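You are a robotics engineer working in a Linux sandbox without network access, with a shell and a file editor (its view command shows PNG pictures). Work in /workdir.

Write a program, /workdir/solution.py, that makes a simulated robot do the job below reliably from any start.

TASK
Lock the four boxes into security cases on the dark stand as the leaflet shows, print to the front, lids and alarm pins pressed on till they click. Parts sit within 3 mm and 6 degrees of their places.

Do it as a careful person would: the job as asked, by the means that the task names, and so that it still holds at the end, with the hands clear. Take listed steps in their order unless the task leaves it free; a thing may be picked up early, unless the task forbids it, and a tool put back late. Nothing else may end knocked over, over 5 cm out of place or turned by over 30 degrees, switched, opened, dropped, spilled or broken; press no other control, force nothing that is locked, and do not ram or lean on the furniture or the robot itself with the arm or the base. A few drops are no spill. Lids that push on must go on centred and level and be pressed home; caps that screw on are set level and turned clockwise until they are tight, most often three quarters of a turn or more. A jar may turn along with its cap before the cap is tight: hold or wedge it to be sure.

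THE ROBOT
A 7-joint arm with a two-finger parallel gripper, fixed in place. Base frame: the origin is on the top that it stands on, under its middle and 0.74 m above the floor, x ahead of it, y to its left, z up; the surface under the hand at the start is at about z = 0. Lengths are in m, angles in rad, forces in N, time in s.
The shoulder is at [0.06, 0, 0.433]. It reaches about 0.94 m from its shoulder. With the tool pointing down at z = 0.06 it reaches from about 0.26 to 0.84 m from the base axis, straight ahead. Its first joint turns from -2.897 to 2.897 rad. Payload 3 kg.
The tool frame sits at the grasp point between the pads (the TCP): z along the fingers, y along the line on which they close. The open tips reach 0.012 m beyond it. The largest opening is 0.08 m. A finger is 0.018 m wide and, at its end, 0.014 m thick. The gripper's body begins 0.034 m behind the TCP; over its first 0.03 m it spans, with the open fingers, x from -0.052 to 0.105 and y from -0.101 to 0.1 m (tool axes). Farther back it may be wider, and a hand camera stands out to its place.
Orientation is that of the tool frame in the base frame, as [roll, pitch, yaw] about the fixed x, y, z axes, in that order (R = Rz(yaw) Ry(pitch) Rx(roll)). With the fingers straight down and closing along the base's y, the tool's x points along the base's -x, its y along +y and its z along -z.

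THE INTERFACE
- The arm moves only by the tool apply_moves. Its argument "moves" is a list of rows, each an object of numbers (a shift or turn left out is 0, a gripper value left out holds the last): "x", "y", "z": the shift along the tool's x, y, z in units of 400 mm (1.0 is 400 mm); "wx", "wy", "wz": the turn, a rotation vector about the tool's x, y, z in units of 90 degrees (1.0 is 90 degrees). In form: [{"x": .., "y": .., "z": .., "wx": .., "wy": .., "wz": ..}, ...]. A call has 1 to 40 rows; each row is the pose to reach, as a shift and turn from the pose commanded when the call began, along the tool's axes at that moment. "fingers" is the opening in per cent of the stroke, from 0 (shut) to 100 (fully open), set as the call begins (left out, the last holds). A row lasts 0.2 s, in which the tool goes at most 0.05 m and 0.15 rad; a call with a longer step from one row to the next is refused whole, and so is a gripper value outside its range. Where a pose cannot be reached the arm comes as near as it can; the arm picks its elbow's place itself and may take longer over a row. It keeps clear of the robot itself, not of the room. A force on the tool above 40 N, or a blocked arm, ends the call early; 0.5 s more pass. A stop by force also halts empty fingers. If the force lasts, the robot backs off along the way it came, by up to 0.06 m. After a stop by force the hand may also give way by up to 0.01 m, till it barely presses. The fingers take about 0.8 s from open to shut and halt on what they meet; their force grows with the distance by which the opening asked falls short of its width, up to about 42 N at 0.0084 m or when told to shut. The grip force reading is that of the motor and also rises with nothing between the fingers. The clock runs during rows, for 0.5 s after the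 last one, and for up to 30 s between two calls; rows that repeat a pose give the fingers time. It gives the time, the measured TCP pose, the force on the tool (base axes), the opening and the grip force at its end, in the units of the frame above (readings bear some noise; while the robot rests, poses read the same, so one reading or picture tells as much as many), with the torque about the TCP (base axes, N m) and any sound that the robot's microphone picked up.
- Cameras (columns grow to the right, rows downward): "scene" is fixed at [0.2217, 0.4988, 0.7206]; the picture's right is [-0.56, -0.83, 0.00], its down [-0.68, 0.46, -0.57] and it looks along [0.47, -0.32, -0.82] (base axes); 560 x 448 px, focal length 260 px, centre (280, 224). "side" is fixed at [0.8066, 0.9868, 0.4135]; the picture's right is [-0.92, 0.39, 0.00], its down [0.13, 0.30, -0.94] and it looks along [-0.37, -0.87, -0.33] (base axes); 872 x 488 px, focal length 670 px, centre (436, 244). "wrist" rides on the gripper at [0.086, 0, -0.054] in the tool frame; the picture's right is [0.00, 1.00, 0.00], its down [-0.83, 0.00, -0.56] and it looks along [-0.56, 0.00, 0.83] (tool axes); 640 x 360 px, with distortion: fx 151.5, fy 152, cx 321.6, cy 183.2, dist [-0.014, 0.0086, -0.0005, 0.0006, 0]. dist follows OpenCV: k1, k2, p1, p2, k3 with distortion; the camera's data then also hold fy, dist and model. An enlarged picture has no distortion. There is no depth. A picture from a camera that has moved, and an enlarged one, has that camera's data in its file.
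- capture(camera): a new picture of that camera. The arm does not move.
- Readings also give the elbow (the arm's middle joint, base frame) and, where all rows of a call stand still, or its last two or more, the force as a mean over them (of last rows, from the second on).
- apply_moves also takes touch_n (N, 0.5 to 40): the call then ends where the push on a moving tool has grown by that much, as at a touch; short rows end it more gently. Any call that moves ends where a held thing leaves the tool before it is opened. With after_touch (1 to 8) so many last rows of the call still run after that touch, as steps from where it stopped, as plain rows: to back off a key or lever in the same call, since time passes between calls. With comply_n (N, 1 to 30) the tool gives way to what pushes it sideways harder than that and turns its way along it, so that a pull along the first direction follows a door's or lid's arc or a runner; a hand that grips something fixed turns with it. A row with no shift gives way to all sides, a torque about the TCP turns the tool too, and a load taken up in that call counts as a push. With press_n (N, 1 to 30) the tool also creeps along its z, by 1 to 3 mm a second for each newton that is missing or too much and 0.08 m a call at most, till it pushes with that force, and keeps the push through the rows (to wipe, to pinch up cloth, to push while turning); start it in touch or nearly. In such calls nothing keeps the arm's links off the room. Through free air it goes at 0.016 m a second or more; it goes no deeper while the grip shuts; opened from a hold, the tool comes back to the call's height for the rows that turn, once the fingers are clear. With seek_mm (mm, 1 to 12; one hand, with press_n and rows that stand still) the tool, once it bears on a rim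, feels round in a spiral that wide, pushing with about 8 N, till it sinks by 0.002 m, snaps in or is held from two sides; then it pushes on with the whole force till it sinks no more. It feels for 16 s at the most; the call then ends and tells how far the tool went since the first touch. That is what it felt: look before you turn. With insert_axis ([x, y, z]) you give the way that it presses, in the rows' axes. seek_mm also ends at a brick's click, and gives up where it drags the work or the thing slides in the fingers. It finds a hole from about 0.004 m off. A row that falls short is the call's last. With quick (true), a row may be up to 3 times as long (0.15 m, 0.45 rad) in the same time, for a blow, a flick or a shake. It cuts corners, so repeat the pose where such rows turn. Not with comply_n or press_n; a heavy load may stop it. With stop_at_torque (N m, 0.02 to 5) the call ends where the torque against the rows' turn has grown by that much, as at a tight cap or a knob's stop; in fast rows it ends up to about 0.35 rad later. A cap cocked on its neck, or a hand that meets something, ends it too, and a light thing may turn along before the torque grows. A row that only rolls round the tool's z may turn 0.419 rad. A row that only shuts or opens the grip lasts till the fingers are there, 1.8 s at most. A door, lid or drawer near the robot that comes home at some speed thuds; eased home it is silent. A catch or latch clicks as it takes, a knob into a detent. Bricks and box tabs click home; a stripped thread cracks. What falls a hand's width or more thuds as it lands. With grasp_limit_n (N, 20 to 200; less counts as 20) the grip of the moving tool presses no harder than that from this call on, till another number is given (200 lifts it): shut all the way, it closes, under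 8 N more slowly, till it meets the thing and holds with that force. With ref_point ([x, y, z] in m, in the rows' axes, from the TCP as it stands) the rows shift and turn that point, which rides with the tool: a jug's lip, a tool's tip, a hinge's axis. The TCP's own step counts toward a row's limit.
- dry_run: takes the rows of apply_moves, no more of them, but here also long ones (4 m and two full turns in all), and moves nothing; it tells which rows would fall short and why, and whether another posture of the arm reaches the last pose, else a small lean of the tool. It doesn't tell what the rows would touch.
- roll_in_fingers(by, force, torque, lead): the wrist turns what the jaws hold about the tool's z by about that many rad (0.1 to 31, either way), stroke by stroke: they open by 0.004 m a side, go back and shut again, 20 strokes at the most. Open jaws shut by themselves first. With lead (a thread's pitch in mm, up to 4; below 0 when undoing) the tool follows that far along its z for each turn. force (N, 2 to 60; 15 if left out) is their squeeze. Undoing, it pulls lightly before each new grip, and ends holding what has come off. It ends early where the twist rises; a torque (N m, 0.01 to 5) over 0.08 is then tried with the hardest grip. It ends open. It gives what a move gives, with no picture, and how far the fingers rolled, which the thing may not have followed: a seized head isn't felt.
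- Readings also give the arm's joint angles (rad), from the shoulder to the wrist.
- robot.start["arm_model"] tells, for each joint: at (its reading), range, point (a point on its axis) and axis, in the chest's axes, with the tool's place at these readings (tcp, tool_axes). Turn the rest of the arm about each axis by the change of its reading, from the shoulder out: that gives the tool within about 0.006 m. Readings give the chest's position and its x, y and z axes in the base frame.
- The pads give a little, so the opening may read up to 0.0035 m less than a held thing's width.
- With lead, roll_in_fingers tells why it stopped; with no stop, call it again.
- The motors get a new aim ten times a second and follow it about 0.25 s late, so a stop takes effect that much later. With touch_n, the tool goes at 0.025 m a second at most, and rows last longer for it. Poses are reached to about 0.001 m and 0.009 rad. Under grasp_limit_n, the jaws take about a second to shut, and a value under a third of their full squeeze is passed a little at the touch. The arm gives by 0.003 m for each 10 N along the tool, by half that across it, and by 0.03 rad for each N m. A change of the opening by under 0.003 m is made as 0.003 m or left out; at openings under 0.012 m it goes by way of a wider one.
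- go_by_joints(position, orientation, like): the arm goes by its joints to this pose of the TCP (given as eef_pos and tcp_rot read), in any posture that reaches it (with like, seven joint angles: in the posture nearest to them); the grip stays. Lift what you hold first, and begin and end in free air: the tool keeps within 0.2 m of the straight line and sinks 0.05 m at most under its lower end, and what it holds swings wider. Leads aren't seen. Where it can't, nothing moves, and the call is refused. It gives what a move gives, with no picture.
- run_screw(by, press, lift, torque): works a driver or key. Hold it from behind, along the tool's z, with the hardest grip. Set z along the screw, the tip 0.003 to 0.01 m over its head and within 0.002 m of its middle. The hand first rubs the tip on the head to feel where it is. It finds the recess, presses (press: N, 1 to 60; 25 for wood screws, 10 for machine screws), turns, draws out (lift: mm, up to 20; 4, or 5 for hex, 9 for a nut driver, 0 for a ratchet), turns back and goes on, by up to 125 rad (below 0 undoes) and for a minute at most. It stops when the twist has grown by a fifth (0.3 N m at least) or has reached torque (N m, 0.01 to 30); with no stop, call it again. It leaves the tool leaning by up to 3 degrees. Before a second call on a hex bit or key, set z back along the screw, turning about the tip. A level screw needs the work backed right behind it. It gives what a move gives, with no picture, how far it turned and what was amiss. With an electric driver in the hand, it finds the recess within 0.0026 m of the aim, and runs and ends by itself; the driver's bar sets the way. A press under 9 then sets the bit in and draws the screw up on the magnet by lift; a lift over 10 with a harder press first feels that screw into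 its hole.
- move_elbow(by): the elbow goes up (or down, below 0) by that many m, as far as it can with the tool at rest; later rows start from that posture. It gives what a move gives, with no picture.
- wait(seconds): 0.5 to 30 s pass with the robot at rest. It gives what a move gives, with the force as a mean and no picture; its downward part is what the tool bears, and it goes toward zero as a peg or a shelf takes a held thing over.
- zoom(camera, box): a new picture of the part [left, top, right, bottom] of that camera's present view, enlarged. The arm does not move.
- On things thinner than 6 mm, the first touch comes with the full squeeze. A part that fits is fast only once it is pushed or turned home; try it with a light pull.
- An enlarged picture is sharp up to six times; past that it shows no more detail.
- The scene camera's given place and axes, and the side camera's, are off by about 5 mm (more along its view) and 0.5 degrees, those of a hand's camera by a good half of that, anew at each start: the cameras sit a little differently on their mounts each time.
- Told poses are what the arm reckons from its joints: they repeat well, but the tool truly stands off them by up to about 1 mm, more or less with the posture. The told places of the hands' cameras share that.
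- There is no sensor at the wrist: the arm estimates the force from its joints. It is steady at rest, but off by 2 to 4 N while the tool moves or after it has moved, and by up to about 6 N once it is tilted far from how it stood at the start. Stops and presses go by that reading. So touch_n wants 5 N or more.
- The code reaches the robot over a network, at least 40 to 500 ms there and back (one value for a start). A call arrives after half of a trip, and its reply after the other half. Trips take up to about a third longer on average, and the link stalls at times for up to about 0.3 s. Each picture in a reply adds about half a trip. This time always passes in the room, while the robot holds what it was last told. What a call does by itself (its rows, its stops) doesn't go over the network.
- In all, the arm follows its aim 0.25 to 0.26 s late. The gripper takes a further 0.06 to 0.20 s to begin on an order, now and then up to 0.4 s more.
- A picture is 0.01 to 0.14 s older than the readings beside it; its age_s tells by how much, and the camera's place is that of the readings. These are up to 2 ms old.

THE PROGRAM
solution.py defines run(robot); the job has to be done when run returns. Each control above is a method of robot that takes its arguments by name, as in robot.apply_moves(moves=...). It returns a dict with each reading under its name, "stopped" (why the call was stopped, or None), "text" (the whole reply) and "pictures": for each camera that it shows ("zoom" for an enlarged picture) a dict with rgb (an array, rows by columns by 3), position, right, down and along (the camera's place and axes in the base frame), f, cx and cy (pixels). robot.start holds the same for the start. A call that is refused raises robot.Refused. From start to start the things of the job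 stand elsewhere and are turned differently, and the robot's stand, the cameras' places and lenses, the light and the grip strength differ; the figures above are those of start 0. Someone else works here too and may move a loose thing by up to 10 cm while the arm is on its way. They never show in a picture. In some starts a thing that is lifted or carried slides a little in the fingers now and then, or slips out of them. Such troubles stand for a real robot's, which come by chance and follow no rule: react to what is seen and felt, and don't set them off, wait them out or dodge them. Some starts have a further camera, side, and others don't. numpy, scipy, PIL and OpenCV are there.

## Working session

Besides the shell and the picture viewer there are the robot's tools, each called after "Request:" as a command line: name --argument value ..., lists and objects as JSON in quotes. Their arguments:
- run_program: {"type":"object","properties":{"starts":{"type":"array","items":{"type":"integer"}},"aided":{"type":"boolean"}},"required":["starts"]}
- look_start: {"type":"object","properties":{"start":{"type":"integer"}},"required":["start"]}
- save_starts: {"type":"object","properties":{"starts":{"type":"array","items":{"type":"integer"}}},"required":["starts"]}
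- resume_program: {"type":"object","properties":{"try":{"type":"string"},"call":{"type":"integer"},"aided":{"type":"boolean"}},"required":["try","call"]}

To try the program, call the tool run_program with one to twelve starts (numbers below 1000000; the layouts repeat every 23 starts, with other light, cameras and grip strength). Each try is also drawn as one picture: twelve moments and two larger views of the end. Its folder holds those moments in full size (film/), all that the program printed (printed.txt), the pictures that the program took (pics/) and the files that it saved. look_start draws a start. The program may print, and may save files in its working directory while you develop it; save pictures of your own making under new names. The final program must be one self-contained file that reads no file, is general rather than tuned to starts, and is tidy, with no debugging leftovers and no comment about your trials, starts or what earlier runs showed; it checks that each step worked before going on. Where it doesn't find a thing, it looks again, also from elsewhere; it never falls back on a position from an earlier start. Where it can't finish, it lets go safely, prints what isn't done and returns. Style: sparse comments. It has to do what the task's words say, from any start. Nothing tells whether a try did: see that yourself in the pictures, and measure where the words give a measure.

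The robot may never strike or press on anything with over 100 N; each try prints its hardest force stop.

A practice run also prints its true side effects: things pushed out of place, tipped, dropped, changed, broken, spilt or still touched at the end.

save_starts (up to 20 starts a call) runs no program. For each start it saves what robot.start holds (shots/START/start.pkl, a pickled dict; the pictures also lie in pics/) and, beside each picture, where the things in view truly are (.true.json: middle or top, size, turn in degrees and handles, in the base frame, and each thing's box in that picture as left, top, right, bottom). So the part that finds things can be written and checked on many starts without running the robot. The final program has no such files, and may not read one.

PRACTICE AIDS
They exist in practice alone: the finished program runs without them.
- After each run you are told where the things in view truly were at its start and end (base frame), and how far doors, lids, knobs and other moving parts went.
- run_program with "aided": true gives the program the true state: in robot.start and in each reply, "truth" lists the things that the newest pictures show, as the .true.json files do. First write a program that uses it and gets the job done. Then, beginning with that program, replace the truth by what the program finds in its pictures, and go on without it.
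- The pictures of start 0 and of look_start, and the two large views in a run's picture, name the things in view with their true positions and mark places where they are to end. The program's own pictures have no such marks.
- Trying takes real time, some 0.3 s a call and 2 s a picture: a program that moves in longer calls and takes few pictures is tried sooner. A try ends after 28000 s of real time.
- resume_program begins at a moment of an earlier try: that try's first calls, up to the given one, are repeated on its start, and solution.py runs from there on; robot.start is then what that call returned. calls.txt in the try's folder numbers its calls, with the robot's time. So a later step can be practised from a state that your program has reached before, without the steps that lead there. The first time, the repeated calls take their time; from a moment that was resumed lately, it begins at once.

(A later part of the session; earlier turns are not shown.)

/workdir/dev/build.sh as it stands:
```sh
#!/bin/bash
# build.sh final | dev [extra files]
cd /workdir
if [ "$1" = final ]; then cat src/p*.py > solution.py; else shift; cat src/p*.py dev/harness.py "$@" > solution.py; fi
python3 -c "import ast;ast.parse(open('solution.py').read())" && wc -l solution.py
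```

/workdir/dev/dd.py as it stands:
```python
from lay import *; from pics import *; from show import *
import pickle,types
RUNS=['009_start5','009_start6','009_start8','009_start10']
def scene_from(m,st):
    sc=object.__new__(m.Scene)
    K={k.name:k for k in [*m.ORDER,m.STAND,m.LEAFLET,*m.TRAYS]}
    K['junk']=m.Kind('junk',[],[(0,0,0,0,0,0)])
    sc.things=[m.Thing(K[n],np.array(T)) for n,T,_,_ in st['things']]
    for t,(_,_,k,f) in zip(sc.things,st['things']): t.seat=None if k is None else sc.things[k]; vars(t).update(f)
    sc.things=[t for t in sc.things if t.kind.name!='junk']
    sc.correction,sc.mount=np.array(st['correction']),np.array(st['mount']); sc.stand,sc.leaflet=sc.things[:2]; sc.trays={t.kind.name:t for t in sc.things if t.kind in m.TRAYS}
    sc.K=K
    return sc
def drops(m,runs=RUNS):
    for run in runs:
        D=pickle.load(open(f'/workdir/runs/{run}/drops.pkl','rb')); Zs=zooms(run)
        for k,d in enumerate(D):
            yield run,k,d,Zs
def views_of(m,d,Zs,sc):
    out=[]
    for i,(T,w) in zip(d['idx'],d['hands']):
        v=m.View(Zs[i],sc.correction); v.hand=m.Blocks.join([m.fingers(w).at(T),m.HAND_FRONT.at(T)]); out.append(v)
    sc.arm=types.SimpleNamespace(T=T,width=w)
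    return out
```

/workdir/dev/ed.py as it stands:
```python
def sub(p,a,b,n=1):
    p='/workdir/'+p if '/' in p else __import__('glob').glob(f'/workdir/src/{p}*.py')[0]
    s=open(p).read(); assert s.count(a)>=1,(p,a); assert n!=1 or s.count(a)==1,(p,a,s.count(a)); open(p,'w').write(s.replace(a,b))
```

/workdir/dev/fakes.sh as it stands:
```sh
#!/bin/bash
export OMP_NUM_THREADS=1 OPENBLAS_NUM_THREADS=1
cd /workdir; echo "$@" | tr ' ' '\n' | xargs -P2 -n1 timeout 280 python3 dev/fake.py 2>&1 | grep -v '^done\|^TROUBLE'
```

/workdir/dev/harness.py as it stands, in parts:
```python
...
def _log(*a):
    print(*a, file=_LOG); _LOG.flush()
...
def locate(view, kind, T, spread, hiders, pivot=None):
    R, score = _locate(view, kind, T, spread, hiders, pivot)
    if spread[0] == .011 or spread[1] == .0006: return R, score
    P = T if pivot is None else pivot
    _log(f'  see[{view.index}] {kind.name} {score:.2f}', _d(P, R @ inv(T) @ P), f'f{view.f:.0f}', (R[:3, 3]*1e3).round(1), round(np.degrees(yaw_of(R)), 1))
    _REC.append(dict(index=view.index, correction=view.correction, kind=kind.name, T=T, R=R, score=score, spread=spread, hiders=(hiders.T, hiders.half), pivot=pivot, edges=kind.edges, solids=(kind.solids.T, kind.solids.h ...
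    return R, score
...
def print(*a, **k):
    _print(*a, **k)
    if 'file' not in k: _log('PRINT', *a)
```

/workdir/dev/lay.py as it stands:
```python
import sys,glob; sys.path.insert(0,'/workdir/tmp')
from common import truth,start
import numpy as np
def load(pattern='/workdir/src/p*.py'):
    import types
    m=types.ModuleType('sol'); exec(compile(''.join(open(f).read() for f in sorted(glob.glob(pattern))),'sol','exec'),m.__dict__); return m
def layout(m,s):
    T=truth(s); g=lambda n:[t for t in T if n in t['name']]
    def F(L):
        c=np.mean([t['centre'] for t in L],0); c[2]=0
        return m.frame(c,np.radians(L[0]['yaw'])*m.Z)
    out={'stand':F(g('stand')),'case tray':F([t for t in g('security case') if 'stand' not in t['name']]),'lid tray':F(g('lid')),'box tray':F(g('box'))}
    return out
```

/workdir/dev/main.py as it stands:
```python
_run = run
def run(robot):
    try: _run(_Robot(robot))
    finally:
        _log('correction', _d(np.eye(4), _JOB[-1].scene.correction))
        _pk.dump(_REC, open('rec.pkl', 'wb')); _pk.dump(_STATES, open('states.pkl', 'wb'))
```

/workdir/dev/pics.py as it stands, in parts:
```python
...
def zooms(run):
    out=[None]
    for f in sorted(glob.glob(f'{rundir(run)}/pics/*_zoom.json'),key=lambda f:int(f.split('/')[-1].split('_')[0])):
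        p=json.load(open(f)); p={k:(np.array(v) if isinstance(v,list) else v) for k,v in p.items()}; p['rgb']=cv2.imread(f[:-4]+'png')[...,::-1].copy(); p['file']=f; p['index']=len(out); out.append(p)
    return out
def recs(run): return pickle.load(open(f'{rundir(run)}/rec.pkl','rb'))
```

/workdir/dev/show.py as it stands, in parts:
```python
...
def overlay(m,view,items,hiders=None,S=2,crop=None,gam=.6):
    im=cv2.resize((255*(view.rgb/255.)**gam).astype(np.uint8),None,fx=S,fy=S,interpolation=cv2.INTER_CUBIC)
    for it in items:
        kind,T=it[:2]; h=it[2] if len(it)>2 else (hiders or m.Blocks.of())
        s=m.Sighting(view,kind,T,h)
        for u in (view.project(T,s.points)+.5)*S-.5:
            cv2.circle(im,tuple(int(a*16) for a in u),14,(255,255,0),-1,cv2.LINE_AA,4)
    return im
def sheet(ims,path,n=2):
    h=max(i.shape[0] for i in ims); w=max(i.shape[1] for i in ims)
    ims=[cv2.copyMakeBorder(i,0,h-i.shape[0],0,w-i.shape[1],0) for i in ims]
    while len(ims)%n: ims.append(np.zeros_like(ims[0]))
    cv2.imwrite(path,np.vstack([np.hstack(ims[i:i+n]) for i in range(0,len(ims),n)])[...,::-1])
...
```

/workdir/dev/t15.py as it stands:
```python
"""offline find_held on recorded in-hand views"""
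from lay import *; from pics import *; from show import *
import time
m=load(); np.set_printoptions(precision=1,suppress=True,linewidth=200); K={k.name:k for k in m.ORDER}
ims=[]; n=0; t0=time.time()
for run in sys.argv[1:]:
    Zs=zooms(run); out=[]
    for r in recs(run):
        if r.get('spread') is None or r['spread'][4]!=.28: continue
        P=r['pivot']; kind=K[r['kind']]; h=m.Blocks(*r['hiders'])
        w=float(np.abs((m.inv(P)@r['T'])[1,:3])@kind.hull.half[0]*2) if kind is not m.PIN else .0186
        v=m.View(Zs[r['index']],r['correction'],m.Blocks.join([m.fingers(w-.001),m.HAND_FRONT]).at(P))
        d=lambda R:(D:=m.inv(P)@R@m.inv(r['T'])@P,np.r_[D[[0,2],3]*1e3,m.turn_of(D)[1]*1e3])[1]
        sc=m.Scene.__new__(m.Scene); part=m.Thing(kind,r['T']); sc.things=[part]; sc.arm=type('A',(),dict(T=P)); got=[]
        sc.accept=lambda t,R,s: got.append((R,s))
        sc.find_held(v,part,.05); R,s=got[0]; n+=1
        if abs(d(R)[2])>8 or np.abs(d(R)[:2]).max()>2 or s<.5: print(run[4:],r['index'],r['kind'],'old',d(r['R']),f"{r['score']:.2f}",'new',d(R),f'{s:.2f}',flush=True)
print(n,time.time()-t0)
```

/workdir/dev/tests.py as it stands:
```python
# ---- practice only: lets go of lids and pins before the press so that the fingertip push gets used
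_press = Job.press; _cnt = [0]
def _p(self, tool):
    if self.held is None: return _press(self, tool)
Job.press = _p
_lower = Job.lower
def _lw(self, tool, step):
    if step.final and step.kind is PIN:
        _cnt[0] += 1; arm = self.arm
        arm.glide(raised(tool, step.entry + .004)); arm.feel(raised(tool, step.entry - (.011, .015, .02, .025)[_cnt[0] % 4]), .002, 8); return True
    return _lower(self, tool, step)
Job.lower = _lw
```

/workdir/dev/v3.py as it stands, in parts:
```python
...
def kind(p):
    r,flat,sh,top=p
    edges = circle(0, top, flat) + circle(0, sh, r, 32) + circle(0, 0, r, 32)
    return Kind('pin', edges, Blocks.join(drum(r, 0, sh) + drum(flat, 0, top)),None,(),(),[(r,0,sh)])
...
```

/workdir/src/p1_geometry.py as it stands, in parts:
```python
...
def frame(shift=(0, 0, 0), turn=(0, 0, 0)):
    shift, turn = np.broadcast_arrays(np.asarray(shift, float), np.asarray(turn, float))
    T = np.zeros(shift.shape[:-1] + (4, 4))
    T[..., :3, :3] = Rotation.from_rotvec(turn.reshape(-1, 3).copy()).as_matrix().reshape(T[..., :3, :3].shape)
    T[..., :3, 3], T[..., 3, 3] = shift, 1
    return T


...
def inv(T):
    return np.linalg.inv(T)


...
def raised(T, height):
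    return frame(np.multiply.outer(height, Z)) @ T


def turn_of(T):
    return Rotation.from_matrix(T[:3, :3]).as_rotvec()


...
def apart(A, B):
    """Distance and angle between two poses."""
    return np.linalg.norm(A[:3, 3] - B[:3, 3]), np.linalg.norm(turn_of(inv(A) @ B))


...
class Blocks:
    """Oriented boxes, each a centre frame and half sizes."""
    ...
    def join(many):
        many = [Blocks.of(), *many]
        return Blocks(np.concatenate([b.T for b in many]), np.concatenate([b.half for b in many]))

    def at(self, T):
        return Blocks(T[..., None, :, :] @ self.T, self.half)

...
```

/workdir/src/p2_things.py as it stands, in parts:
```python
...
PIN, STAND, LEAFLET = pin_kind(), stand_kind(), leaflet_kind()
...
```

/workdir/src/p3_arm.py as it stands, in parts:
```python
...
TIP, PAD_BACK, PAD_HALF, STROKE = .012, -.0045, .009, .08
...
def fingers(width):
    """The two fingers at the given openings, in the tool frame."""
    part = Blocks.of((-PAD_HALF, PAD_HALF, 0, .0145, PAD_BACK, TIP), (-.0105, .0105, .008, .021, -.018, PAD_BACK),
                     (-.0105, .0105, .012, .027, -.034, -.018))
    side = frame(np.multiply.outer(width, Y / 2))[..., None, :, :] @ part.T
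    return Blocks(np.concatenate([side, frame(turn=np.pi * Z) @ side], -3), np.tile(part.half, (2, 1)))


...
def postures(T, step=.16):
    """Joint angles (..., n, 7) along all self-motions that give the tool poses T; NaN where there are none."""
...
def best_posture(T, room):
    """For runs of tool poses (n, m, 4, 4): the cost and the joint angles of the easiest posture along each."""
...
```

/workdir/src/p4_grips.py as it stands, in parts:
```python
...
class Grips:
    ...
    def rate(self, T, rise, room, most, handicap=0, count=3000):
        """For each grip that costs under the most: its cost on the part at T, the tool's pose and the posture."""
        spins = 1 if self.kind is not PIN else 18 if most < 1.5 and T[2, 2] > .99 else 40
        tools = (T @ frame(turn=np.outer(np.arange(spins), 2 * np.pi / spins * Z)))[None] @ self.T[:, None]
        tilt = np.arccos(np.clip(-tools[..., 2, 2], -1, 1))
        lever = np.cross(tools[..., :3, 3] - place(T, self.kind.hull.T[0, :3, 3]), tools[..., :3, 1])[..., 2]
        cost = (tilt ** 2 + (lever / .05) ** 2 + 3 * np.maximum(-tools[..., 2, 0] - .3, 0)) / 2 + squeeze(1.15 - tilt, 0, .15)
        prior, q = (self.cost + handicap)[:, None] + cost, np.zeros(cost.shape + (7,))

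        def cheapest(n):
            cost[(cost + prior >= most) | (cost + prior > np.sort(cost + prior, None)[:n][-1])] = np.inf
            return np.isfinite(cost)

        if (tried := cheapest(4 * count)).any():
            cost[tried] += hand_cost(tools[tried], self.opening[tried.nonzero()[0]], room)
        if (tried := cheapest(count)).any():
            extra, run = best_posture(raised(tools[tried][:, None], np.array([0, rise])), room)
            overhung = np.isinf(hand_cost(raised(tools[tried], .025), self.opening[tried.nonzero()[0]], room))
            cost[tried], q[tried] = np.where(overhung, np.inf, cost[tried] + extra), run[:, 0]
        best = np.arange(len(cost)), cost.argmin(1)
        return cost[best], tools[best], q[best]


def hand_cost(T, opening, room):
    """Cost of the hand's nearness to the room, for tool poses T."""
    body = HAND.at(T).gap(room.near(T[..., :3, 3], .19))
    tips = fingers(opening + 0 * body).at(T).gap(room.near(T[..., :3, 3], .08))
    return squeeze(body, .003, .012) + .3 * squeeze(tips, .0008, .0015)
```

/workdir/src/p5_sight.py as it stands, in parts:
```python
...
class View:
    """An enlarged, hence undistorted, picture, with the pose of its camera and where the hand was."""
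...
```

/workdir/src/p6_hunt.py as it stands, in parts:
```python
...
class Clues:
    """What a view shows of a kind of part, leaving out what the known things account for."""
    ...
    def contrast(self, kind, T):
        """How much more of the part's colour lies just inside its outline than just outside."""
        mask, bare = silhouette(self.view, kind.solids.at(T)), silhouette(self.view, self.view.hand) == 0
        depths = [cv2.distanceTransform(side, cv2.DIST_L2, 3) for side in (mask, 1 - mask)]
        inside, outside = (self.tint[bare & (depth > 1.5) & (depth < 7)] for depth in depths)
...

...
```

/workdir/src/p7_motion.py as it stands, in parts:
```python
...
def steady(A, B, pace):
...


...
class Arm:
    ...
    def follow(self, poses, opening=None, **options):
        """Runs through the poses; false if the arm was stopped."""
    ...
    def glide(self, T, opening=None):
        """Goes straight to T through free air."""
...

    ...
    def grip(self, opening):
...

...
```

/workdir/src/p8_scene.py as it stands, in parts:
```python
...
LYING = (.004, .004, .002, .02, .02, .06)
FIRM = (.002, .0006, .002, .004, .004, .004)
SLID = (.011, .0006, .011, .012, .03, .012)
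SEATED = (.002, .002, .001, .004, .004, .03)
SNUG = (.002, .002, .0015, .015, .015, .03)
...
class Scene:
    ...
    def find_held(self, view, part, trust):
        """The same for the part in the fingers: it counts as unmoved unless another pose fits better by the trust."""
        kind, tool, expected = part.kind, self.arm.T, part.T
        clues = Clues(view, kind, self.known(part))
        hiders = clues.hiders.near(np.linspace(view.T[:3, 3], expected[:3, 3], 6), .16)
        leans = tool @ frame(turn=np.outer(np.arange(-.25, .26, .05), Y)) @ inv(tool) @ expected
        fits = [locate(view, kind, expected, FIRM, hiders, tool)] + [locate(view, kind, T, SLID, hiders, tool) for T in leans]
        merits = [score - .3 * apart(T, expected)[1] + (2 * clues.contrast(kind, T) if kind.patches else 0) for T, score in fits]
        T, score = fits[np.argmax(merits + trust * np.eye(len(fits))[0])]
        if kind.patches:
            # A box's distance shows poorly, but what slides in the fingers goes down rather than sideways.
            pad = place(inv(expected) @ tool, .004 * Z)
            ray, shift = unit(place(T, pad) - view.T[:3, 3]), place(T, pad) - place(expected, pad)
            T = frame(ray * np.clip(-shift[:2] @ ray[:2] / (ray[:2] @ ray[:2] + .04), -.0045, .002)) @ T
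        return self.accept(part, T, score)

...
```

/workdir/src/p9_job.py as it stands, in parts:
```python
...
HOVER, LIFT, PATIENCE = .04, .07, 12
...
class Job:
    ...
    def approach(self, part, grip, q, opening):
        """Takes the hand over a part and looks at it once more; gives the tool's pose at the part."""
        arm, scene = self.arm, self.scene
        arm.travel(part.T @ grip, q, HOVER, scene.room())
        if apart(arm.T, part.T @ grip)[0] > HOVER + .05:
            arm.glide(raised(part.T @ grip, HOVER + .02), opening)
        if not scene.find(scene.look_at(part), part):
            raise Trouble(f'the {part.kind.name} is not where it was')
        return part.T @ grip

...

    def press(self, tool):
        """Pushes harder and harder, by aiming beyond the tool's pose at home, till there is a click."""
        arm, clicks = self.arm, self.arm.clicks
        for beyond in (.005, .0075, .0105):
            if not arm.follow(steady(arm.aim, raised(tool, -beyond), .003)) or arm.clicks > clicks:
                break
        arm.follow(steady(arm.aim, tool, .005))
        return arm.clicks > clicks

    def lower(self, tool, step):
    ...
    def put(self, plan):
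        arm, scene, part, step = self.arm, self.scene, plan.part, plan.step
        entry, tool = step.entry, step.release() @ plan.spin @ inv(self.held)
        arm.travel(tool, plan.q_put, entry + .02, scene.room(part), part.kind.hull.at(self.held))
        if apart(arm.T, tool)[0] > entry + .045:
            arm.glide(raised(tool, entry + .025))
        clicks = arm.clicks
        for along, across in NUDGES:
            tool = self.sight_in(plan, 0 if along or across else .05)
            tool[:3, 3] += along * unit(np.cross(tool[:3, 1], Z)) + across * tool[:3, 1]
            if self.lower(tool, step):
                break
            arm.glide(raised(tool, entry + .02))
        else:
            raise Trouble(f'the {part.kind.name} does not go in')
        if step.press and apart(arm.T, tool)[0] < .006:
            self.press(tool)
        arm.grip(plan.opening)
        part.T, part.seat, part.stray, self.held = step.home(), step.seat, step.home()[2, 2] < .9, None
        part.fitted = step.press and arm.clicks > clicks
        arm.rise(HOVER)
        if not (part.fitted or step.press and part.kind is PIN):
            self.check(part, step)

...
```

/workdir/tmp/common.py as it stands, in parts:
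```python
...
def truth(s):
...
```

View /workdir/tmp/a.png

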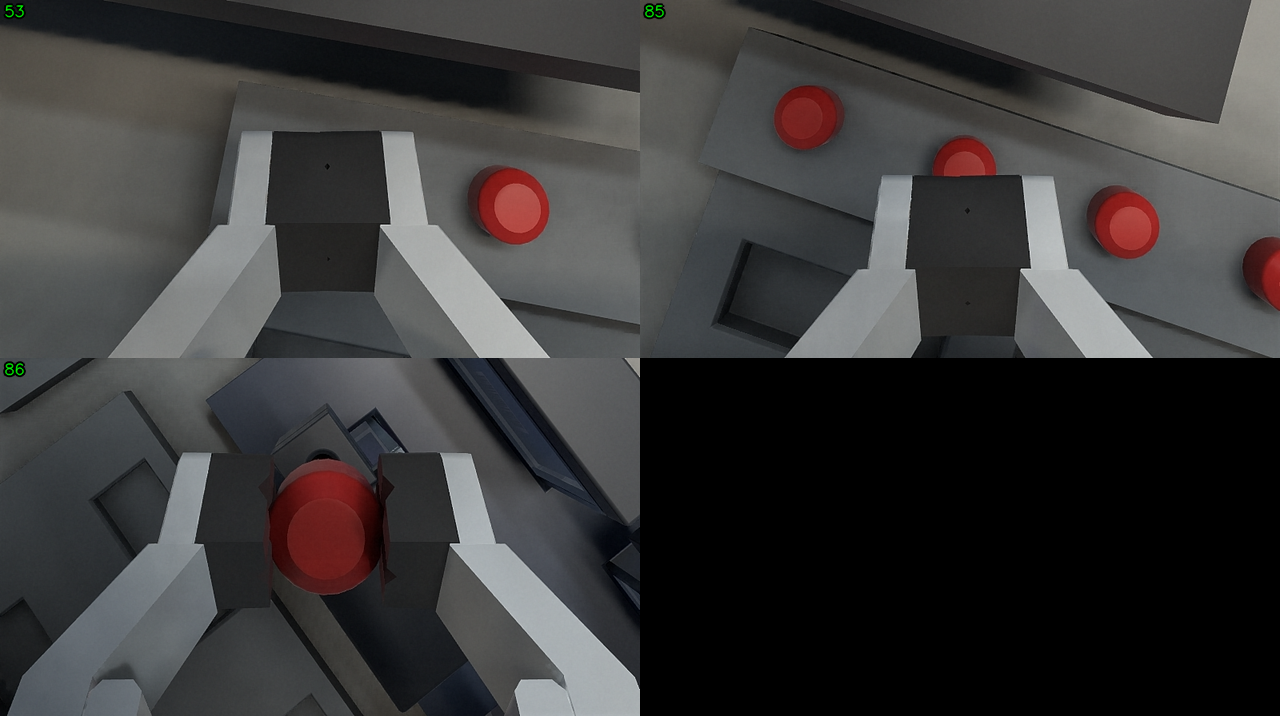

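```bash
cd /workdir/dev; cat > t18.py <<'E'
from lay import *; from pics import *; from show import *
m=load(); np.set_printoptions(precision=1,suppress=True,linewidth=200)
Zs=zooms('016_start40'); r=[r for r in recs('015_start40') if r['index']==72][0]
v0=m.View(zooms('015_start40')[72],r['correction']); mount=m.inv(r['pivot'])@v0.T
v=m.View(Zs[86],r['correction']); P=v.T@m.inv(mount); v.hand=m.Blocks.join([m.fingers(.0173),m.HAND_FRONT]).at(P)
T=m.frame(P[:3,3]-.0167*m.Z); kind=m.PIN; h=v.hand
d=lambda R:(D:=m.inv(P)@R@m.inv(T)@P,np.r_[D[[0,2],3]*1e3,m.turn_of(D)[1]*1e3])[1]
c=m.Clues(v,kind,[])
fits=[m.locate(v,kind,T,m.FIRM,h,P)]+[m.locate(v,kind,P@m.frame(turn=a*m.Y)@m.inv(P)@T,m.SLID,h,P) for a in np.arange(-.25,.26,.05)]
for R,s in fits: print(d(R),f'{s:.2f} {c.contrast(kind,R):.2f}')
b=max(fits,key=lambda f:f[1])
sheet([overlay(m,v,[(kind,R,h)],S=1) for R in (T,fits[0][0],b[0],fits[4][0])],'/workdir/tmp/a.png',2)
E
python3 t18.py
```

```text
[ 0.1  1.3 -0.1] 0.80 0.86
[  -1.7    4.  -249.8] 0.41 0.64
[  -1.     3.3 -194.1] 0.47 0.66
[  -1.9    3.4 -151.3] 0.57 0.63
[ -4.3   4.2 -98.1] 0.65 0.63
[  0.9   1.1 -37.6] 0.72 0.88
[-0.6  1.7  2.2] 0.81 0.84
[ 0.7  0.8 45.3] 0.71 0.67
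[ 0.8  0.6 95. ] 0.70 0.42
[  1.3   0.  149.3] 0.54 0.30
[  2.9  -1.1 200.8] 0.39 0.22
[ -1.2   2.1 251.9] 0.38 0.08
```

View /workdir/tmp/a.png

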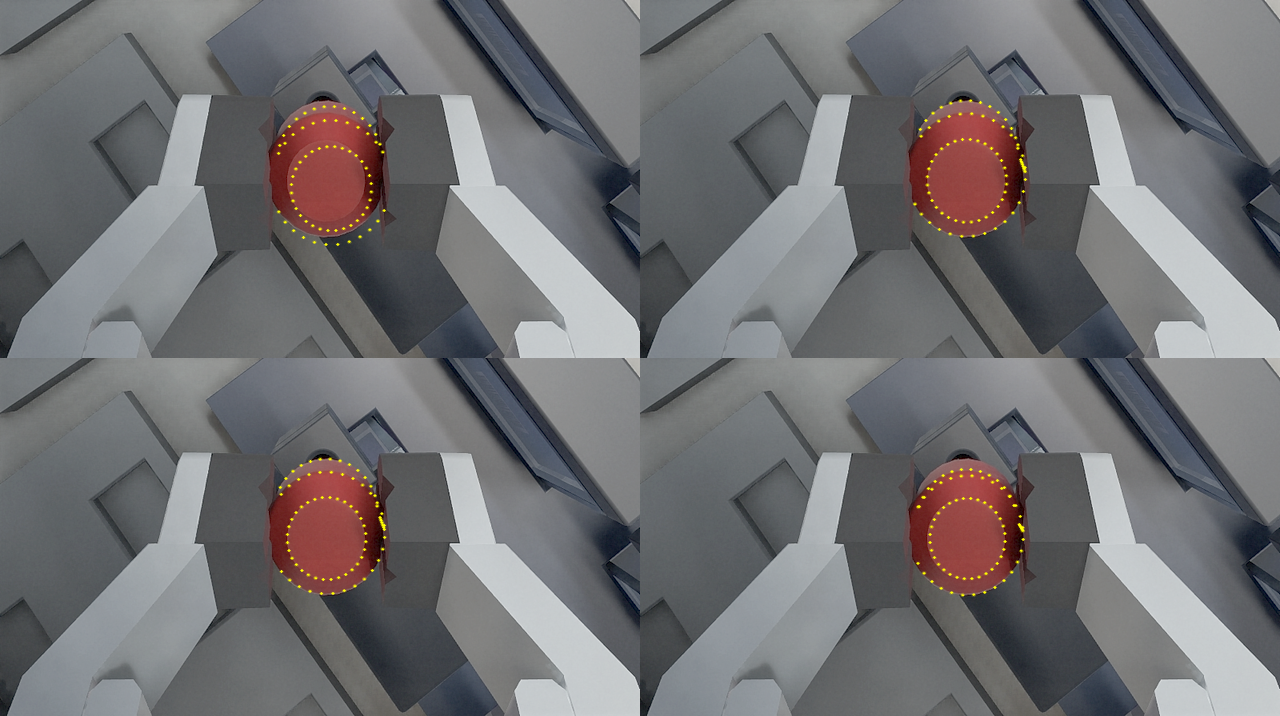

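```bash
cd /workdir/runs; grep -h 'held\[' 016_start40/log.txt | cut -c1-90; grep -h 'held\[' 016_start38/log.txt | cut -c1-90 | tail -5; cd ../dev; python3 - <<'E'
from lay import *; from pics import *
m=load(); np.set_printoptions(precision=1,suppress=True,linewidth=200)
import glob,os
for run in sorted(os.path.basename(p) for p in glob.glob('/workdir/runs/01[25]_*')):
    ys=[(m.inv(r['pivot'])@r['R']@m.inv(r['T'])@r['pivot'])[1,3]*1e3 for r in recs(run) if r.get('spread') is not None and r['spread'][4]==.28]
    print(run,np.array(ys[:19]))
E
```

```text
  held[12] wide case 0.78 [ 0.1  0.  -0.1  0.6 -0.2 -8.8] True
  held[15] wide case 0.76 [  0.8  -0.6   2.8  -0.1 -32.5  -1. ] True
  held[18] wide lid 0.65 [ 0.5 -0.1  0.2  0.1 -1.8  0.7] True
  held[21] wide lid 0.77 [ 0.1 -0.4  0.9  0.6 -0.5 -1. ] True
  held[24] tall case 0.75 [-0.1 -0.2  0.4 -1.1  0.3 -1.3] True
  held[27] tall case 0.79 [-0.  -0.  -0.1  0.4 -0.5  1.2] True
  held[30] tall box 0.80 [-0.2 -0.6 -0.6  1.3 -0.5 -0.6] True
  held[33] tall box 0.83 [-0.  -0.3  0.2 -0.2  0.3 -0.4] True
  held[36] wide box 0.84 [-0.  -0.3 -0.1  0.9  0.9 -0.1] True
  held[39] wide box 0.87 [-0.1 -0.2  0.6  1.5 -2.1 -0.2] True
  held[42] wide lid 0.75 [-0.3 -0.2 -1.  -0.1  0.2  1. ] True
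  held[45] wide lid 0.69 [ 0.5 -0.1 -0.6  0.   0.2  0.1] True
  held[48] tall lid 0.64 [ -0.7  -0.    5.4  10.2 -19.7  -6.1] True
  held[51] tall lid 0.68 [-0.4 -0.   0.4 -0.8 -0.3  1.1] True
  held[86] pin 0.51 [ -6.2  -0.7   4.6   0.8 -98.    0.6] True
  held[57] wide lid 0.74 [-0.   0.5  1.6 -0.2  0.1 -0.2] True
  held[60] wide lid 0.64 [-0.3  0.2  0.9 -0.2 -0.5  0.9] True
  held[63] tall lid 0.63 [ 0.1  0.3  0.5  0.8 -1.8 -0.8] True
  held[66] tall lid 0.55 [-1.4  0.5  0.8  0.6 -2.1 -0.4] True
  held[69] pin 0.88 [-0.6  0.1  0.9 -0.  -0.  -0. ] True
012_start10 [-0.3  0.  -0.4  0.   0.1  0.4 -0.  -0.3 -0.3 -0.2 -0.1  0.2  0.  -0.4 -0.2 -0.2 -0.3]
012_start12 [ 0.4  0.3  0.2  0.5  0.5  0.7  0.4  0.4 -0.   0.2 -0.1  0.   0.4  0.1  0.4  0.5]
012_start13 [-0.1 -0.  -0.1 -0.4  0.1  0.  -0.2 -0.7 -0.  -0.2 -0.2  0.1  0.2 -0.4  0.3  0.  -0.2 -0.1]
012_start14 [-0.3 -0.1 -0.3  0.4 -0.  -0.1 -0.1 -0.2  0.2 -0.1 -0.2 -0.4 -0.4 -0.4 -0.4 -0.2 -0.4]
012_start16 [ 0.  -0.4 -0.4 -0.1 -0.2  0.  -0.  -0.1 -0.3 -0.3 -0.2 -0.   0.  -0.3 -0.4 -0.2 -0.5]
012_start9 [ 0.1  0.1  0.  -0.   0.2 -0.  -0.1  0.2  0.1 -0.   0.1 -0.1  0.  -0.2 -0.2  0.2  0.1 -0.  -0.2]
015_start23 [-0.1 -0.1 -0.5 -0.  -0.   0.1 -0.2 -0.2 -0.1 -0.1  0.3 -0.1  0.3]
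015_start25 [-0.2 -0.1 -0.3 -0.   0.  -0.2 -0.  -0.3 -0.3  0.1  0.   0.4  0.  -0.2]
015_start26 [ 0.   0.3 -0.  -0.3  0.2  0.2 -0.2  0.1  0.3 -0.1  0.  -0.2  0.2  0.2]
015_start27 [-0.4 -0.7 -0.4 -0.5 -0.5 -0.4 -0.4 -0.4 -0.3 -0.6 -0.2 -0.4 -0.5]
015_start30 [ 0.7  0.2  0.2 -0.1  0.3  0.1 -0.1  0.2 -0.2 -0.   0.4  0.6  0.5 -0.2]
015_start38 [0.2 0.3 0.8 0.5 0.4 0.2 0.3 0.4 0.6 0.3]
015_start40 [-0.4 -0.4 -0.5  0.1 -0.1 -0.3 -0.5 -0.5 -0.3 -0.   0.2 -0.5 -0.3 -0.1  0.2 -0.1 -0.1  0.2]
015_start43 [-0.  -0.2 -0.4 -0.5 -0.2  0.1 -0.3 -0.1  0.  -0.3 -0.2 -0.3 -0.6 -0.3 -0.3]
```

```bash
cd /workdir/dev && python3 - <<'E'
from ed import sub
sub('p8','FIRM = (.002, .0006, .002, .004, .004, .004)\nSLID = (.011, .0006, .011, .012, .03, .012)\n','FIRM = (.0022, .0012, .0022, .004, .004, .004)\nSLID = (.009, .0012, .009, .012, .03, .012)\n')
sub('p8','(2 * clues.contrast(kind, T) if kind.patches else 0)','(1.5 * clues.contrast(kind, T) if kind.hue else 0)')
sub('p4','''        if kind.patches:
            # How a box leans''','''        if kind.hue:
            # How a box or pin leans''')
sub('p4','''    """Cost of the hand's nearness to the room, for tool poses T."""
''','''    """Cost of the hand's nearness to the room, for tool poses T."""
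    if len(T) > 400:
        return np.concatenate([hand_cost(T[k:k + 400], opening[k:k + 400], room) for k in range(0, len(T), 400)])
''')
sub('p4','fingers(opening + 0 * body)','fingers(opening)')
sub('p4','''        spins = 1 if self.kind is not PIN else 18 if most < 1.5 and T[2, 2] > .99 else 40
''','''        spins = 1 if self.kind is not PIN or not self.width.any() else 18 if most < 1.5 and T[2, 2] > .99 else 40
''')
sub('p9','''    def press(self, tool):
        """Pushes harder and harder, by aiming beyond the tool's pose at home, till there is a click."""
        arm, clicks = self.arm, self.arm.clicks
        for beyond in (.005, .0075, .0105):
            if not arm.follow(steady(arm.aim, raised(tool, -beyond), .003)) or arm.clicks > clicks:
                break
        arm.follow(steady(arm.aim, tool, .005))
        return arm.clicks > clicks
''','''    def press(self, tool, clicks):
        """Pushes harder and harder, by aiming beyond the tool's pose at home, till one more click is heard."""
        arm = self.arm
        for beyond in (.005, .0075, .0105):
            if arm.clicks > clicks or not arm.follow(steady(arm.aim, raised(tool, -beyond), .003)):
                break
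        arm.follow(steady(arm.aim, raised(tool, .001), .005))
''')
sub('p9','self.press(tool)\n','self.press(tool, clicks)\n',2)
sub('p9','''        if apart(arm.T, part.T @ grip)[0] > HOVER + .05:
            arm.glide(raised(part.T @ grip, HOVER + .02), opening)
''','''        if apart(arm.T, part.T @ grip)[0] > HOVER + .05:
            arm.glide(raised(part.T @ grip, HOVER + .02), opening)
        if arm.width < opening - .003:
            arm.grip(opening)
''')
sub('dev/harness.py','if spread[0] == .011 or spread[1] == .0006: return','if spread[1] == .0012: return')
sub('dev/tests.py','''def _p(self, tool):
    if self.held is None: return _press(self, tool)''','''def _p(self, tool, clicks):
    if self.held is None: return _press(self, tool, clicks)''')
sub('dev/main.py',"        _log('correction'","        import resource; _log('peak MB', resource.getrusage(resource.RUSAGE_SELF).ru_maxrss // 1024, resource.getrlimit(resource.RLIMIT_AS))\n        _log('correction'")
E
python3 t15.py 012_start{9,10,12,13,14,16} $(cd ../runs; ls -d 015*) & cd ..; dev/build.sh dev dev/main.py; dev/fakes.sh 15; grep peak /tmp/fk/log15.txt; wait
```

```text
1876 solution.py
start9 37 tall box old [-4.   2.  -4.7] 0.80 new [  1.6  -2.8 194.2] 0.87
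start9 56 tall box old [  -2.1    2.3 -193.1] 0.87 new [ -0.5   1.  -71.6] 0.72
start9 57 tall box old [-4.   2.5 -5.4] 0.80 new [  0.2  -1.1 171.5] 0.85
start9 73 tall box old [  0.3   0.2 -70.7] 0.86 new [ 0.3 -0.7 51.7] 0.84
start9 74 tall box old [  0.7  -1.4 106.9] 0.91 new [  1.2  -1.7 106.7] 0.90
start10 23 tall case old [ 0.6  5.7 13. ] 0.72 new [ 0.6  5.7 12.5] 0.72
start10 47 tall lid old [-0.6  1.4 -6.5] 0.48 new [-0.3  1.2 -1.4] 0.49
start10 50 tall lid old [-0.2  0.  11.8] 0.44 new [ 0.9 -0.2 -1.1] 0.44
start10 59 pin old [-0.9  1.6 10.8] 0.48 new [ -4.6   2.9 148.5] 0.35
start12 47 tall lid old [ 0.5  0.7 -2.3] 0.48 new [-0.4  1.   2. ] 0.49
start13 38 wide lid old [-1.   2.3 -2.2] 0.60 new [-0.8  2.1 -0.2] 0.61
start13 47 tall box old [ -1.3   4.7 -13.6] 0.84 new [ -1.9   5.1 -14.3] 0.84
start13 59 wide lid old [  1.1   6.5 -93.8] 0.68 new [  1.1   6.5 -94.2] 0.68
start13 62 wide lid old [  1.    3.7 -62.1] 0.67 new [  1.1   4.1 -72.7] 0.68
start13 71 pin old [-2.   1.1 18.9] 0.84 new [ -2.9   2.  -96. ] 0.71
start13 96 pin old [-2.   1.7 18. ] 0.54 new [-1.9  1.7  8.3] 0.56
start14 36 wide box old [ -1.8   1.9 -11. ] 0.88 new [-0.3  1.1 14.9] 0.87
start16 40 tall box old [ -1.2  -1.3 -18.6] 0.87 new [ 0.9 -2.1  0.2] 0.85
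start16 70 pin old [ -0.2   0.6 -13.4] 0.48 new [-1.7  1.1 37.3] 0.52
start16 73 pin old [-2.7  2.  44.1] 0.59 new [-2.8  2.  48.3] 0.60
start25 12 wide case old [ -0.2   0.8 -51.1] 0.57 new [ -0.2   0.8 -50.8] 0.57
start25 15 wide case old [  0.1   6.  -53. ] 0.80 new [  0.1   5.9 -52.8] 0.80
start25 24 tall case old [  0.3   7.3 -26.5] 0.78 new [  0.3   7.3 -25.4] 0.78
start25 45 wide lid old [ -0.5   7.1 -17.6] 0.61 new [ -0.5   7.2 -20. ] 0.61
start25 54 pin old [-2.6  3.1 14.2] 0.73 new [ -2.    3.1 -37. ] 0.69
start26 44 wide lid old [  0.5   3.6 -43.1] 0.69 new [  0.5   3.7 -45.4] 0.69
start26 59 pin old [ -1.8   0.6 -16.5] 0.57 new [ -7.    2.7 147.3] 0.41
start26 62 pin old [-2.9  0.9 24.2] 0.57 new [-4.6  1.5 98.2] 0.54
start30 20 wide lid old [ 0.4  5.5 25.7] 0.67 new [ 0.3  5.5 24.4] 0.68
start30 47 wide lid old [  0.1   1.9 -19.8] 0.70 new [  0.3   2.2 -30. ] 0.72
start30 53 tall lid old [-2.   6.1  2.7] 0.64 new [-2.3  6.3 -0.2] 0.64
start38 89 pin old [-3.2  2.9 22.4] 0.70 new [-3.2  2.8 43.8] 0.68
start40 72 pin old [-3.1  0.5 84.7] 0.39 new [-2.9  1.2 41.1] 0.57
start40 73 pin old [  2.1   0.3 -67.9] 0.46 new [ 0.2  0.8 -0.1] 0.48
start40 74 pin old [  1.   -1.5 101.9] 0.49 new [  0.7  -1.4 100.3] 0.49
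start40 75 pin old [ 0.3 -0.5 -5.6] 0.42 new [-2.2  0.8 50.6] 0.43
start40 76 pin old [   1.1    2.7 -149.1] 0.50 new [ -7.3   2.3 153.1] 0.25
start40 77 pin old [  -0.3    1.2 -257.6] 0.75 new [  -0.3    1.2 -253.7] 0.77
start43 64 pin old [-3.9  2.6 14.8] 0.92 new [ -3.7   2.6 -52.4] 0.88
start43 84 pin old [-1.7  1.9  9.5] 0.66 new [-2.2  2.1 44. ] 0.63
216 124.04312181472778
15  robot s 443 cpu 143 swings 38 0.94 1.00 0.09A 0.02 0.02 0.65 0.27 1.17 1.15 0.29 0.03 0.66 0.66 1.30 0.83 0.89 1.42
peak MB 1061 (-1, -1)
```

```bash
cd /workdir/dev && python3 - <<'E'
from ed import sub
sub('p8','(1.5 * clues.contrast(kind, T) if kind.hue else 0)','(2 * clues.contrast(kind, T) if kind.patches else 0)')
sub('p3','''    q = postures(T)
    slack''','''    if len(T) > BATCH:
        return tuple(map(np.concatenate, zip(*[best_posture(T[k:k + BATCH], room) for k in range(0, len(T), BATCH)])))
    q = postures(T)
    slack''')
sub('p3','''TIP, PAD_BACK''','''BATCH = 200
TIP, PAD_BACK''')
sub('p4','''    if len(T) > 400:
        return np.concatenate([hand_cost(T[k:k + 400], opening[k:k + 400], room) for k in range(0, len(T), 400)])''','''    if len(T) > BATCH:
        return np.concatenate([hand_cost(T[k:k + BATCH], opening[k:k + BATCH], room) for k in range(0, len(T), BATCH)])''')
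sub('p6','''how well each cell is borne out."""''','''how well each cell is borne out, in per cent."""''')
sub('p6','found, slope = np.dstack(maps)[v, u], local','found, slope = (100 * np.dstack(maps)).astype(np.int8)[v, u], local')
sub('p6','''        return np.where(seen, layers + [self.tint[v, u] if tinted else 0 * u], np.float32(.25)).astype(np.float32)''','''        return np.where(seen, layers + [(100 * self.tint[v, u] if tinted else 0 * u).astype(np.int8)], np.int8(25))''')
sub('p6','''    volume = sum(c.volume(cells, ways, kind.hue is not None) for c in clues) / len(clues)
    volume = ((volume - .4) * 100).astype(np.int16).reshape(len(ways) + 1, -1)
''','''    volume = sum((c.volume(cells, ways, kind.hue is not None) for c in clues), np.int16([-40 * len(clues)]))
    volume = volume.reshape(len(ways) + 1, -1) // len(clues)
''')
E
python3 -c "import numpy; print(numpy.__version__)"; cat rehunt.py | head -40
python3 t15.py 012_start{9,10,12,13,14,16} $(cd ../runs; ls -d 015*) | grep pin & cd ..; dev/build.sh dev dev/main.py; dev/fakes.sh 15; grep peak /tmp/fk/log15.txt; wait
```

```text
2.3.5
"""rehunt.py RUN [first index...]: replays the hunts of a run"""
from dd import *
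import time
m=load(); np.set_printoptions(suppress=True,linewidth=200)
def hunts(run):
    R=[r for r in recs(run) if 'hunt' in r]; Zs=zooms(run); G=[]
    for r in R:
        if G and G[-1][0]['T'] is r['T']: G[-1].append(r)
        else: G.append([r])
    for g in G:
        sc=scene_from(m,g[0]['state']); kind=sc.K[g[0]['kind']]
        views=[m.View(Zs[r['index']],r['correction'],m.Blocks(*r['hand'])) for r in g]
        yield g,sc,kind,views
if __name__=='__main__':
    ims=[]
    for g,sc,kind,views in hunts(sys.argv[1]):
        if sys.argv[2:] and str(g[0]['index']) not in sys.argv[2:]: continue
        t0=time.time(); clues=[m.Clues(v,kind,sc.known()) for v in views]
        solids=m.Blocks.join([m.TABLE,m.MOUNT]+[t.kind.solids.at(t.T) for t in sc.known()])
        T,score=m.hunt(clues,kind,solids,*(g[0]['hunt']+([],))[:4])
        f=lambda T:(str((m.place(T,kind.hull.T[0,:3,3])*1e3).round())+' up '+str(T[2,:3].round(2)))
        print([r['index'] for r in g],kind.name,f"was {g[0]['score']:.2f}",f(g[0]['T']),f'now {score:.2f}',f(T),f'gap {kind.hull.at(T).gap(solids)*1e3:.1f} cpu {time.time()-t0:.0f}',flush=True)
        ims+=[label(overlay(m,c.view,[(kind,T,c.hiders)],S=1),f"{r['index']} {score:.2f}") for c,r in zip(clues[:2],g)]
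    sheet(ims[:8],'/workdir/tmp/a.png',2)
1879 solution.py
start10 59 pin old [-0.9  1.6 10.8] 0.48 new [ 0.   1.1 -0.1] 0.47
start25 54 pin old [-2.6  3.1 14.2] 0.73 new [-1.2  2.3  0. ] 0.70
start40 73 pin old [  2.1   0.3 -67.9] 0.46 new [ 0.2  0.8 -0.1] 0.48
start40 74 pin old [  1.   -1.5 101.9] 0.49 new [ 0.1 -0.4 -0.1] 0.48
start40 75 pin old [ 0.3 -0.5 -5.6] 0.42 new [-0.3 -0.  -0.1] 0.47
start40 76 pin old [   1.1    2.7 -149.1] 0.50 new [  -0.5    3.9 -255.8] 0.61
start40 77 pin old [  -0.3    1.2 -257.6] 0.75 new [  -0.3    1.2 -253.7] 0.77
15  robot s 443 cpu 141 swings 38 0.94 1.00 0.09A 0.02 0.02 0.65 0.27 1.17 1.15 0.29 0.03 0.66 0.66 1.30 0.83 0.89 1.42
peak MB 426 (-1, -1)
```

```bash
cd /workdir/dev; /usr/bin/time -f %MKB python3 rehunt.py 015_start43 & python3 rehunt.py 015_start40; wait; cd ..; dev/build.sh dev dev/tests.py dev/main.py
```

```text
[33, 34, 35] tall box was 0.74 [321. 245.  47.] up [0.01 0.07 1.  ] now 0.74 [321. 245.  47.] up [0.01 0.07 1.  ] gap -4.5 cpu 15
[36, 37] tall box was 0.87 [324. 245.  47.] up [ 0.  0. -1.] now 0.87 [324. 245.  47.] up [ 0.  0. -1.] gap -0.5 cpu 9
1891 solution.py
bash: /usr/bin/time: No such file or directory
```

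Request:
run_program --starts '[24,42]'

```text
start 24: the program ran to its end; ended at 1537 s after 695 calls; force stops 0; side effects: none; picture: runs/017_start24/film.png
truly, at the start (base frame, m): security case stand middle [0.429, -0.199, 0.013], turned 178.0 degrees; tall security case middle [0.769, -0.29, 0.055], turned 180.0 degrees; face serum box middle [0.198, -0.323, 0.049], turned -178.0 degrees; tall security case middle [0.644, -0.29, 0.055], turned 180.0 degrees; face serum box middle [0.098, -0.327, 0.049], turned -178.0 degrees; wide security case middle [0.769, -0.21, 0.039], turned 180.0 degrees; whitening strips box middle [0.195, -0.243, 0.033], turned -178.0 degrees; wide security case middle [0.644, -0.21, 0.039], turned 180.0 degrees; whitening strips box middle [0.095, -0.247, 0.033], turned -178.0 degrees; short case lid middle [0.48, -0.436, 0.016], turned 179.0 degrees; alarm pin middle [0.068, -0.183, 0.03], turned -178.0 degrees; short case lid middle [0.355, -0.433, 0.016], turned 179.0 degrees; alarm pin middle [0.118, -0.181, 0.03], turned -178.0 degrees; long case lid middle [0.482, -0.356, 0.016], turned 179.0 degrees; alarm pin middle [0.168, -0.179, 0.03], turned -178.0 degrees; long case lid middle [0.357, -0.353, 0.016], turned 179.0 degrees
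truly, at the end (base frame, m): security case stand middle [0.429, -0.199, 0.013], turned 178.0 degrees; tall security case middle [0.487, -0.24, 0.059], turned 178.0 degrees; face serum box middle [0.499, -0.241, 0.057], turned 178.0 degrees; tall security case middle [0.362, -0.237, 0.059], turned 178.0 degrees; face serum box middle [0.375, -0.237, 0.057], turned 178.0 degrees; wide security case middle [0.416, -0.291, 0.04], turned 155.0 degrees; whitening strips box middle [0.375, -0.157, 0.041], turned 178.0 degrees; wide security case middle [0.364, -0.157, 0.043], turned 178.0 degrees; whitening strips box middle [0.427, -0.297, 0.038], turned 155.0 degrees; short case lid middle [0.487, -0.24, 0.114], turned 178.0 degrees; alarm pin middle [0.462, -0.239, 0.117], turned -142.0 degrees; short case lid middle [0.362, -0.237, 0.114], turned 178.0 degrees; alarm pin middle [0.337, -0.236, 0.117], turned -161.0 degrees; long case lid middle [0.399, -0.327, 0.034], turned 155.0 degrees; alarm pin middle [0.324, -0.155, 0.084], turned -82.0 degrees; long case lid middle [0.364, -0.157, 0.082], turned 178.0 degrees
the part slipped out of the fingers
the part slipped out of the fingers
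the pin does not click
the pin does not click
the pin is not seen in the fingers
the wide lid is not where it was
the pin does not click
no grip on the pin
no grip on the pin
Not in place: 1 x pin.

start 42: the program ran to its end; ended at 675 s after 323 calls; force stops 0; side effects: none; picture: runs/017_start42/film.png
truly, at the start (base frame, m): security case stand middle [0.463, 0.194, 0.013], turned -138.0 degrees; tall security case middle [0.783, 0.36, 0.055], turned -139.0 degrees; face serum box middle [0.403, -0.057, 0.049], turned -135.0 degrees; tall security case middle [0.689, 0.277, 0.055], turned -139.0 degrees; face serum box middle [0.332, -0.127, 0.049], turned -135.0 degrees; wide security case middle [0.73, 0.42, 0.039], turned -139.0 degrees; whitening strips box middle [0.346, 0.0, 0.033], turned -135.0 degrees; wide security case middle [0.636, 0.337, 0.039], turned -139.0 degrees; whitening strips box middle [0.276, -0.071, 0.033], turned -135.0 degrees; short case lid middle [0.685, 0.07, 0.016], turned -133.0 degrees; alarm pin middle [0.212, -0.042, 0.03], turned -135.0 degrees; short case lid middle [0.599, -0.021, 0.016], turned -133.0 degrees; alarm pin middle [0.247, -0.007, 0.03], turned -135.0 degrees; long case lid middle [0.627, 0.124, 0.016], turned -133.0 degrees; alarm pin middle [0.283, 0.028, 0.03], turned -135.0 degrees; long case lid middle [0.541, 0.034, 0.016], turned -133.0 degrees
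truly, at the end (base frame, m): security case stand middle [0.463, 0.194, 0.013], turned -138.0 degrees; tall security case middle [0.534, 0.204, 0.059], turned -138.0 degrees; face serum box middle [0.45, 0.129, 0.057], turned -138.0 degrees; tall security case middle [0.441, 0.121, 0.059], turned -138.0 degrees; face serum box middle [0.544, 0.211, 0.057], turned -139.0 degrees; wide security case middle [0.481, 0.263, 0.043], turned -138.0 degrees; whitening strips box middle [0.396, 0.188, 0.041], turned -138.0 degrees; wide security case middle [0.387, 0.181, 0.043], turned -138.0 degrees; whitening strips box middle [0.491, 0.271, 0.041], turned -138.0 degrees; short case lid middle [0.441, 0.121, 0.115], turned -138.0 degrees; alarm pin middle [0.451, 0.236, 0.085], turned 82.0 degrees; short case lid middle [0.535, 0.204, 0.115], turned -138.0 degrees; alarm pin middle [0.422, 0.104, 0.117], turned -117.0 degrees; long case lid middle [0.481, 0.263, 0.082], turned -138.0 degrees; alarm pin middle [0.357, 0.153, 0.085], turned -59.0 degrees; long case lid middle [0.388, 0.181, 0.083], turned -138.0 degrees
All four boxes are locked in their cases.
```

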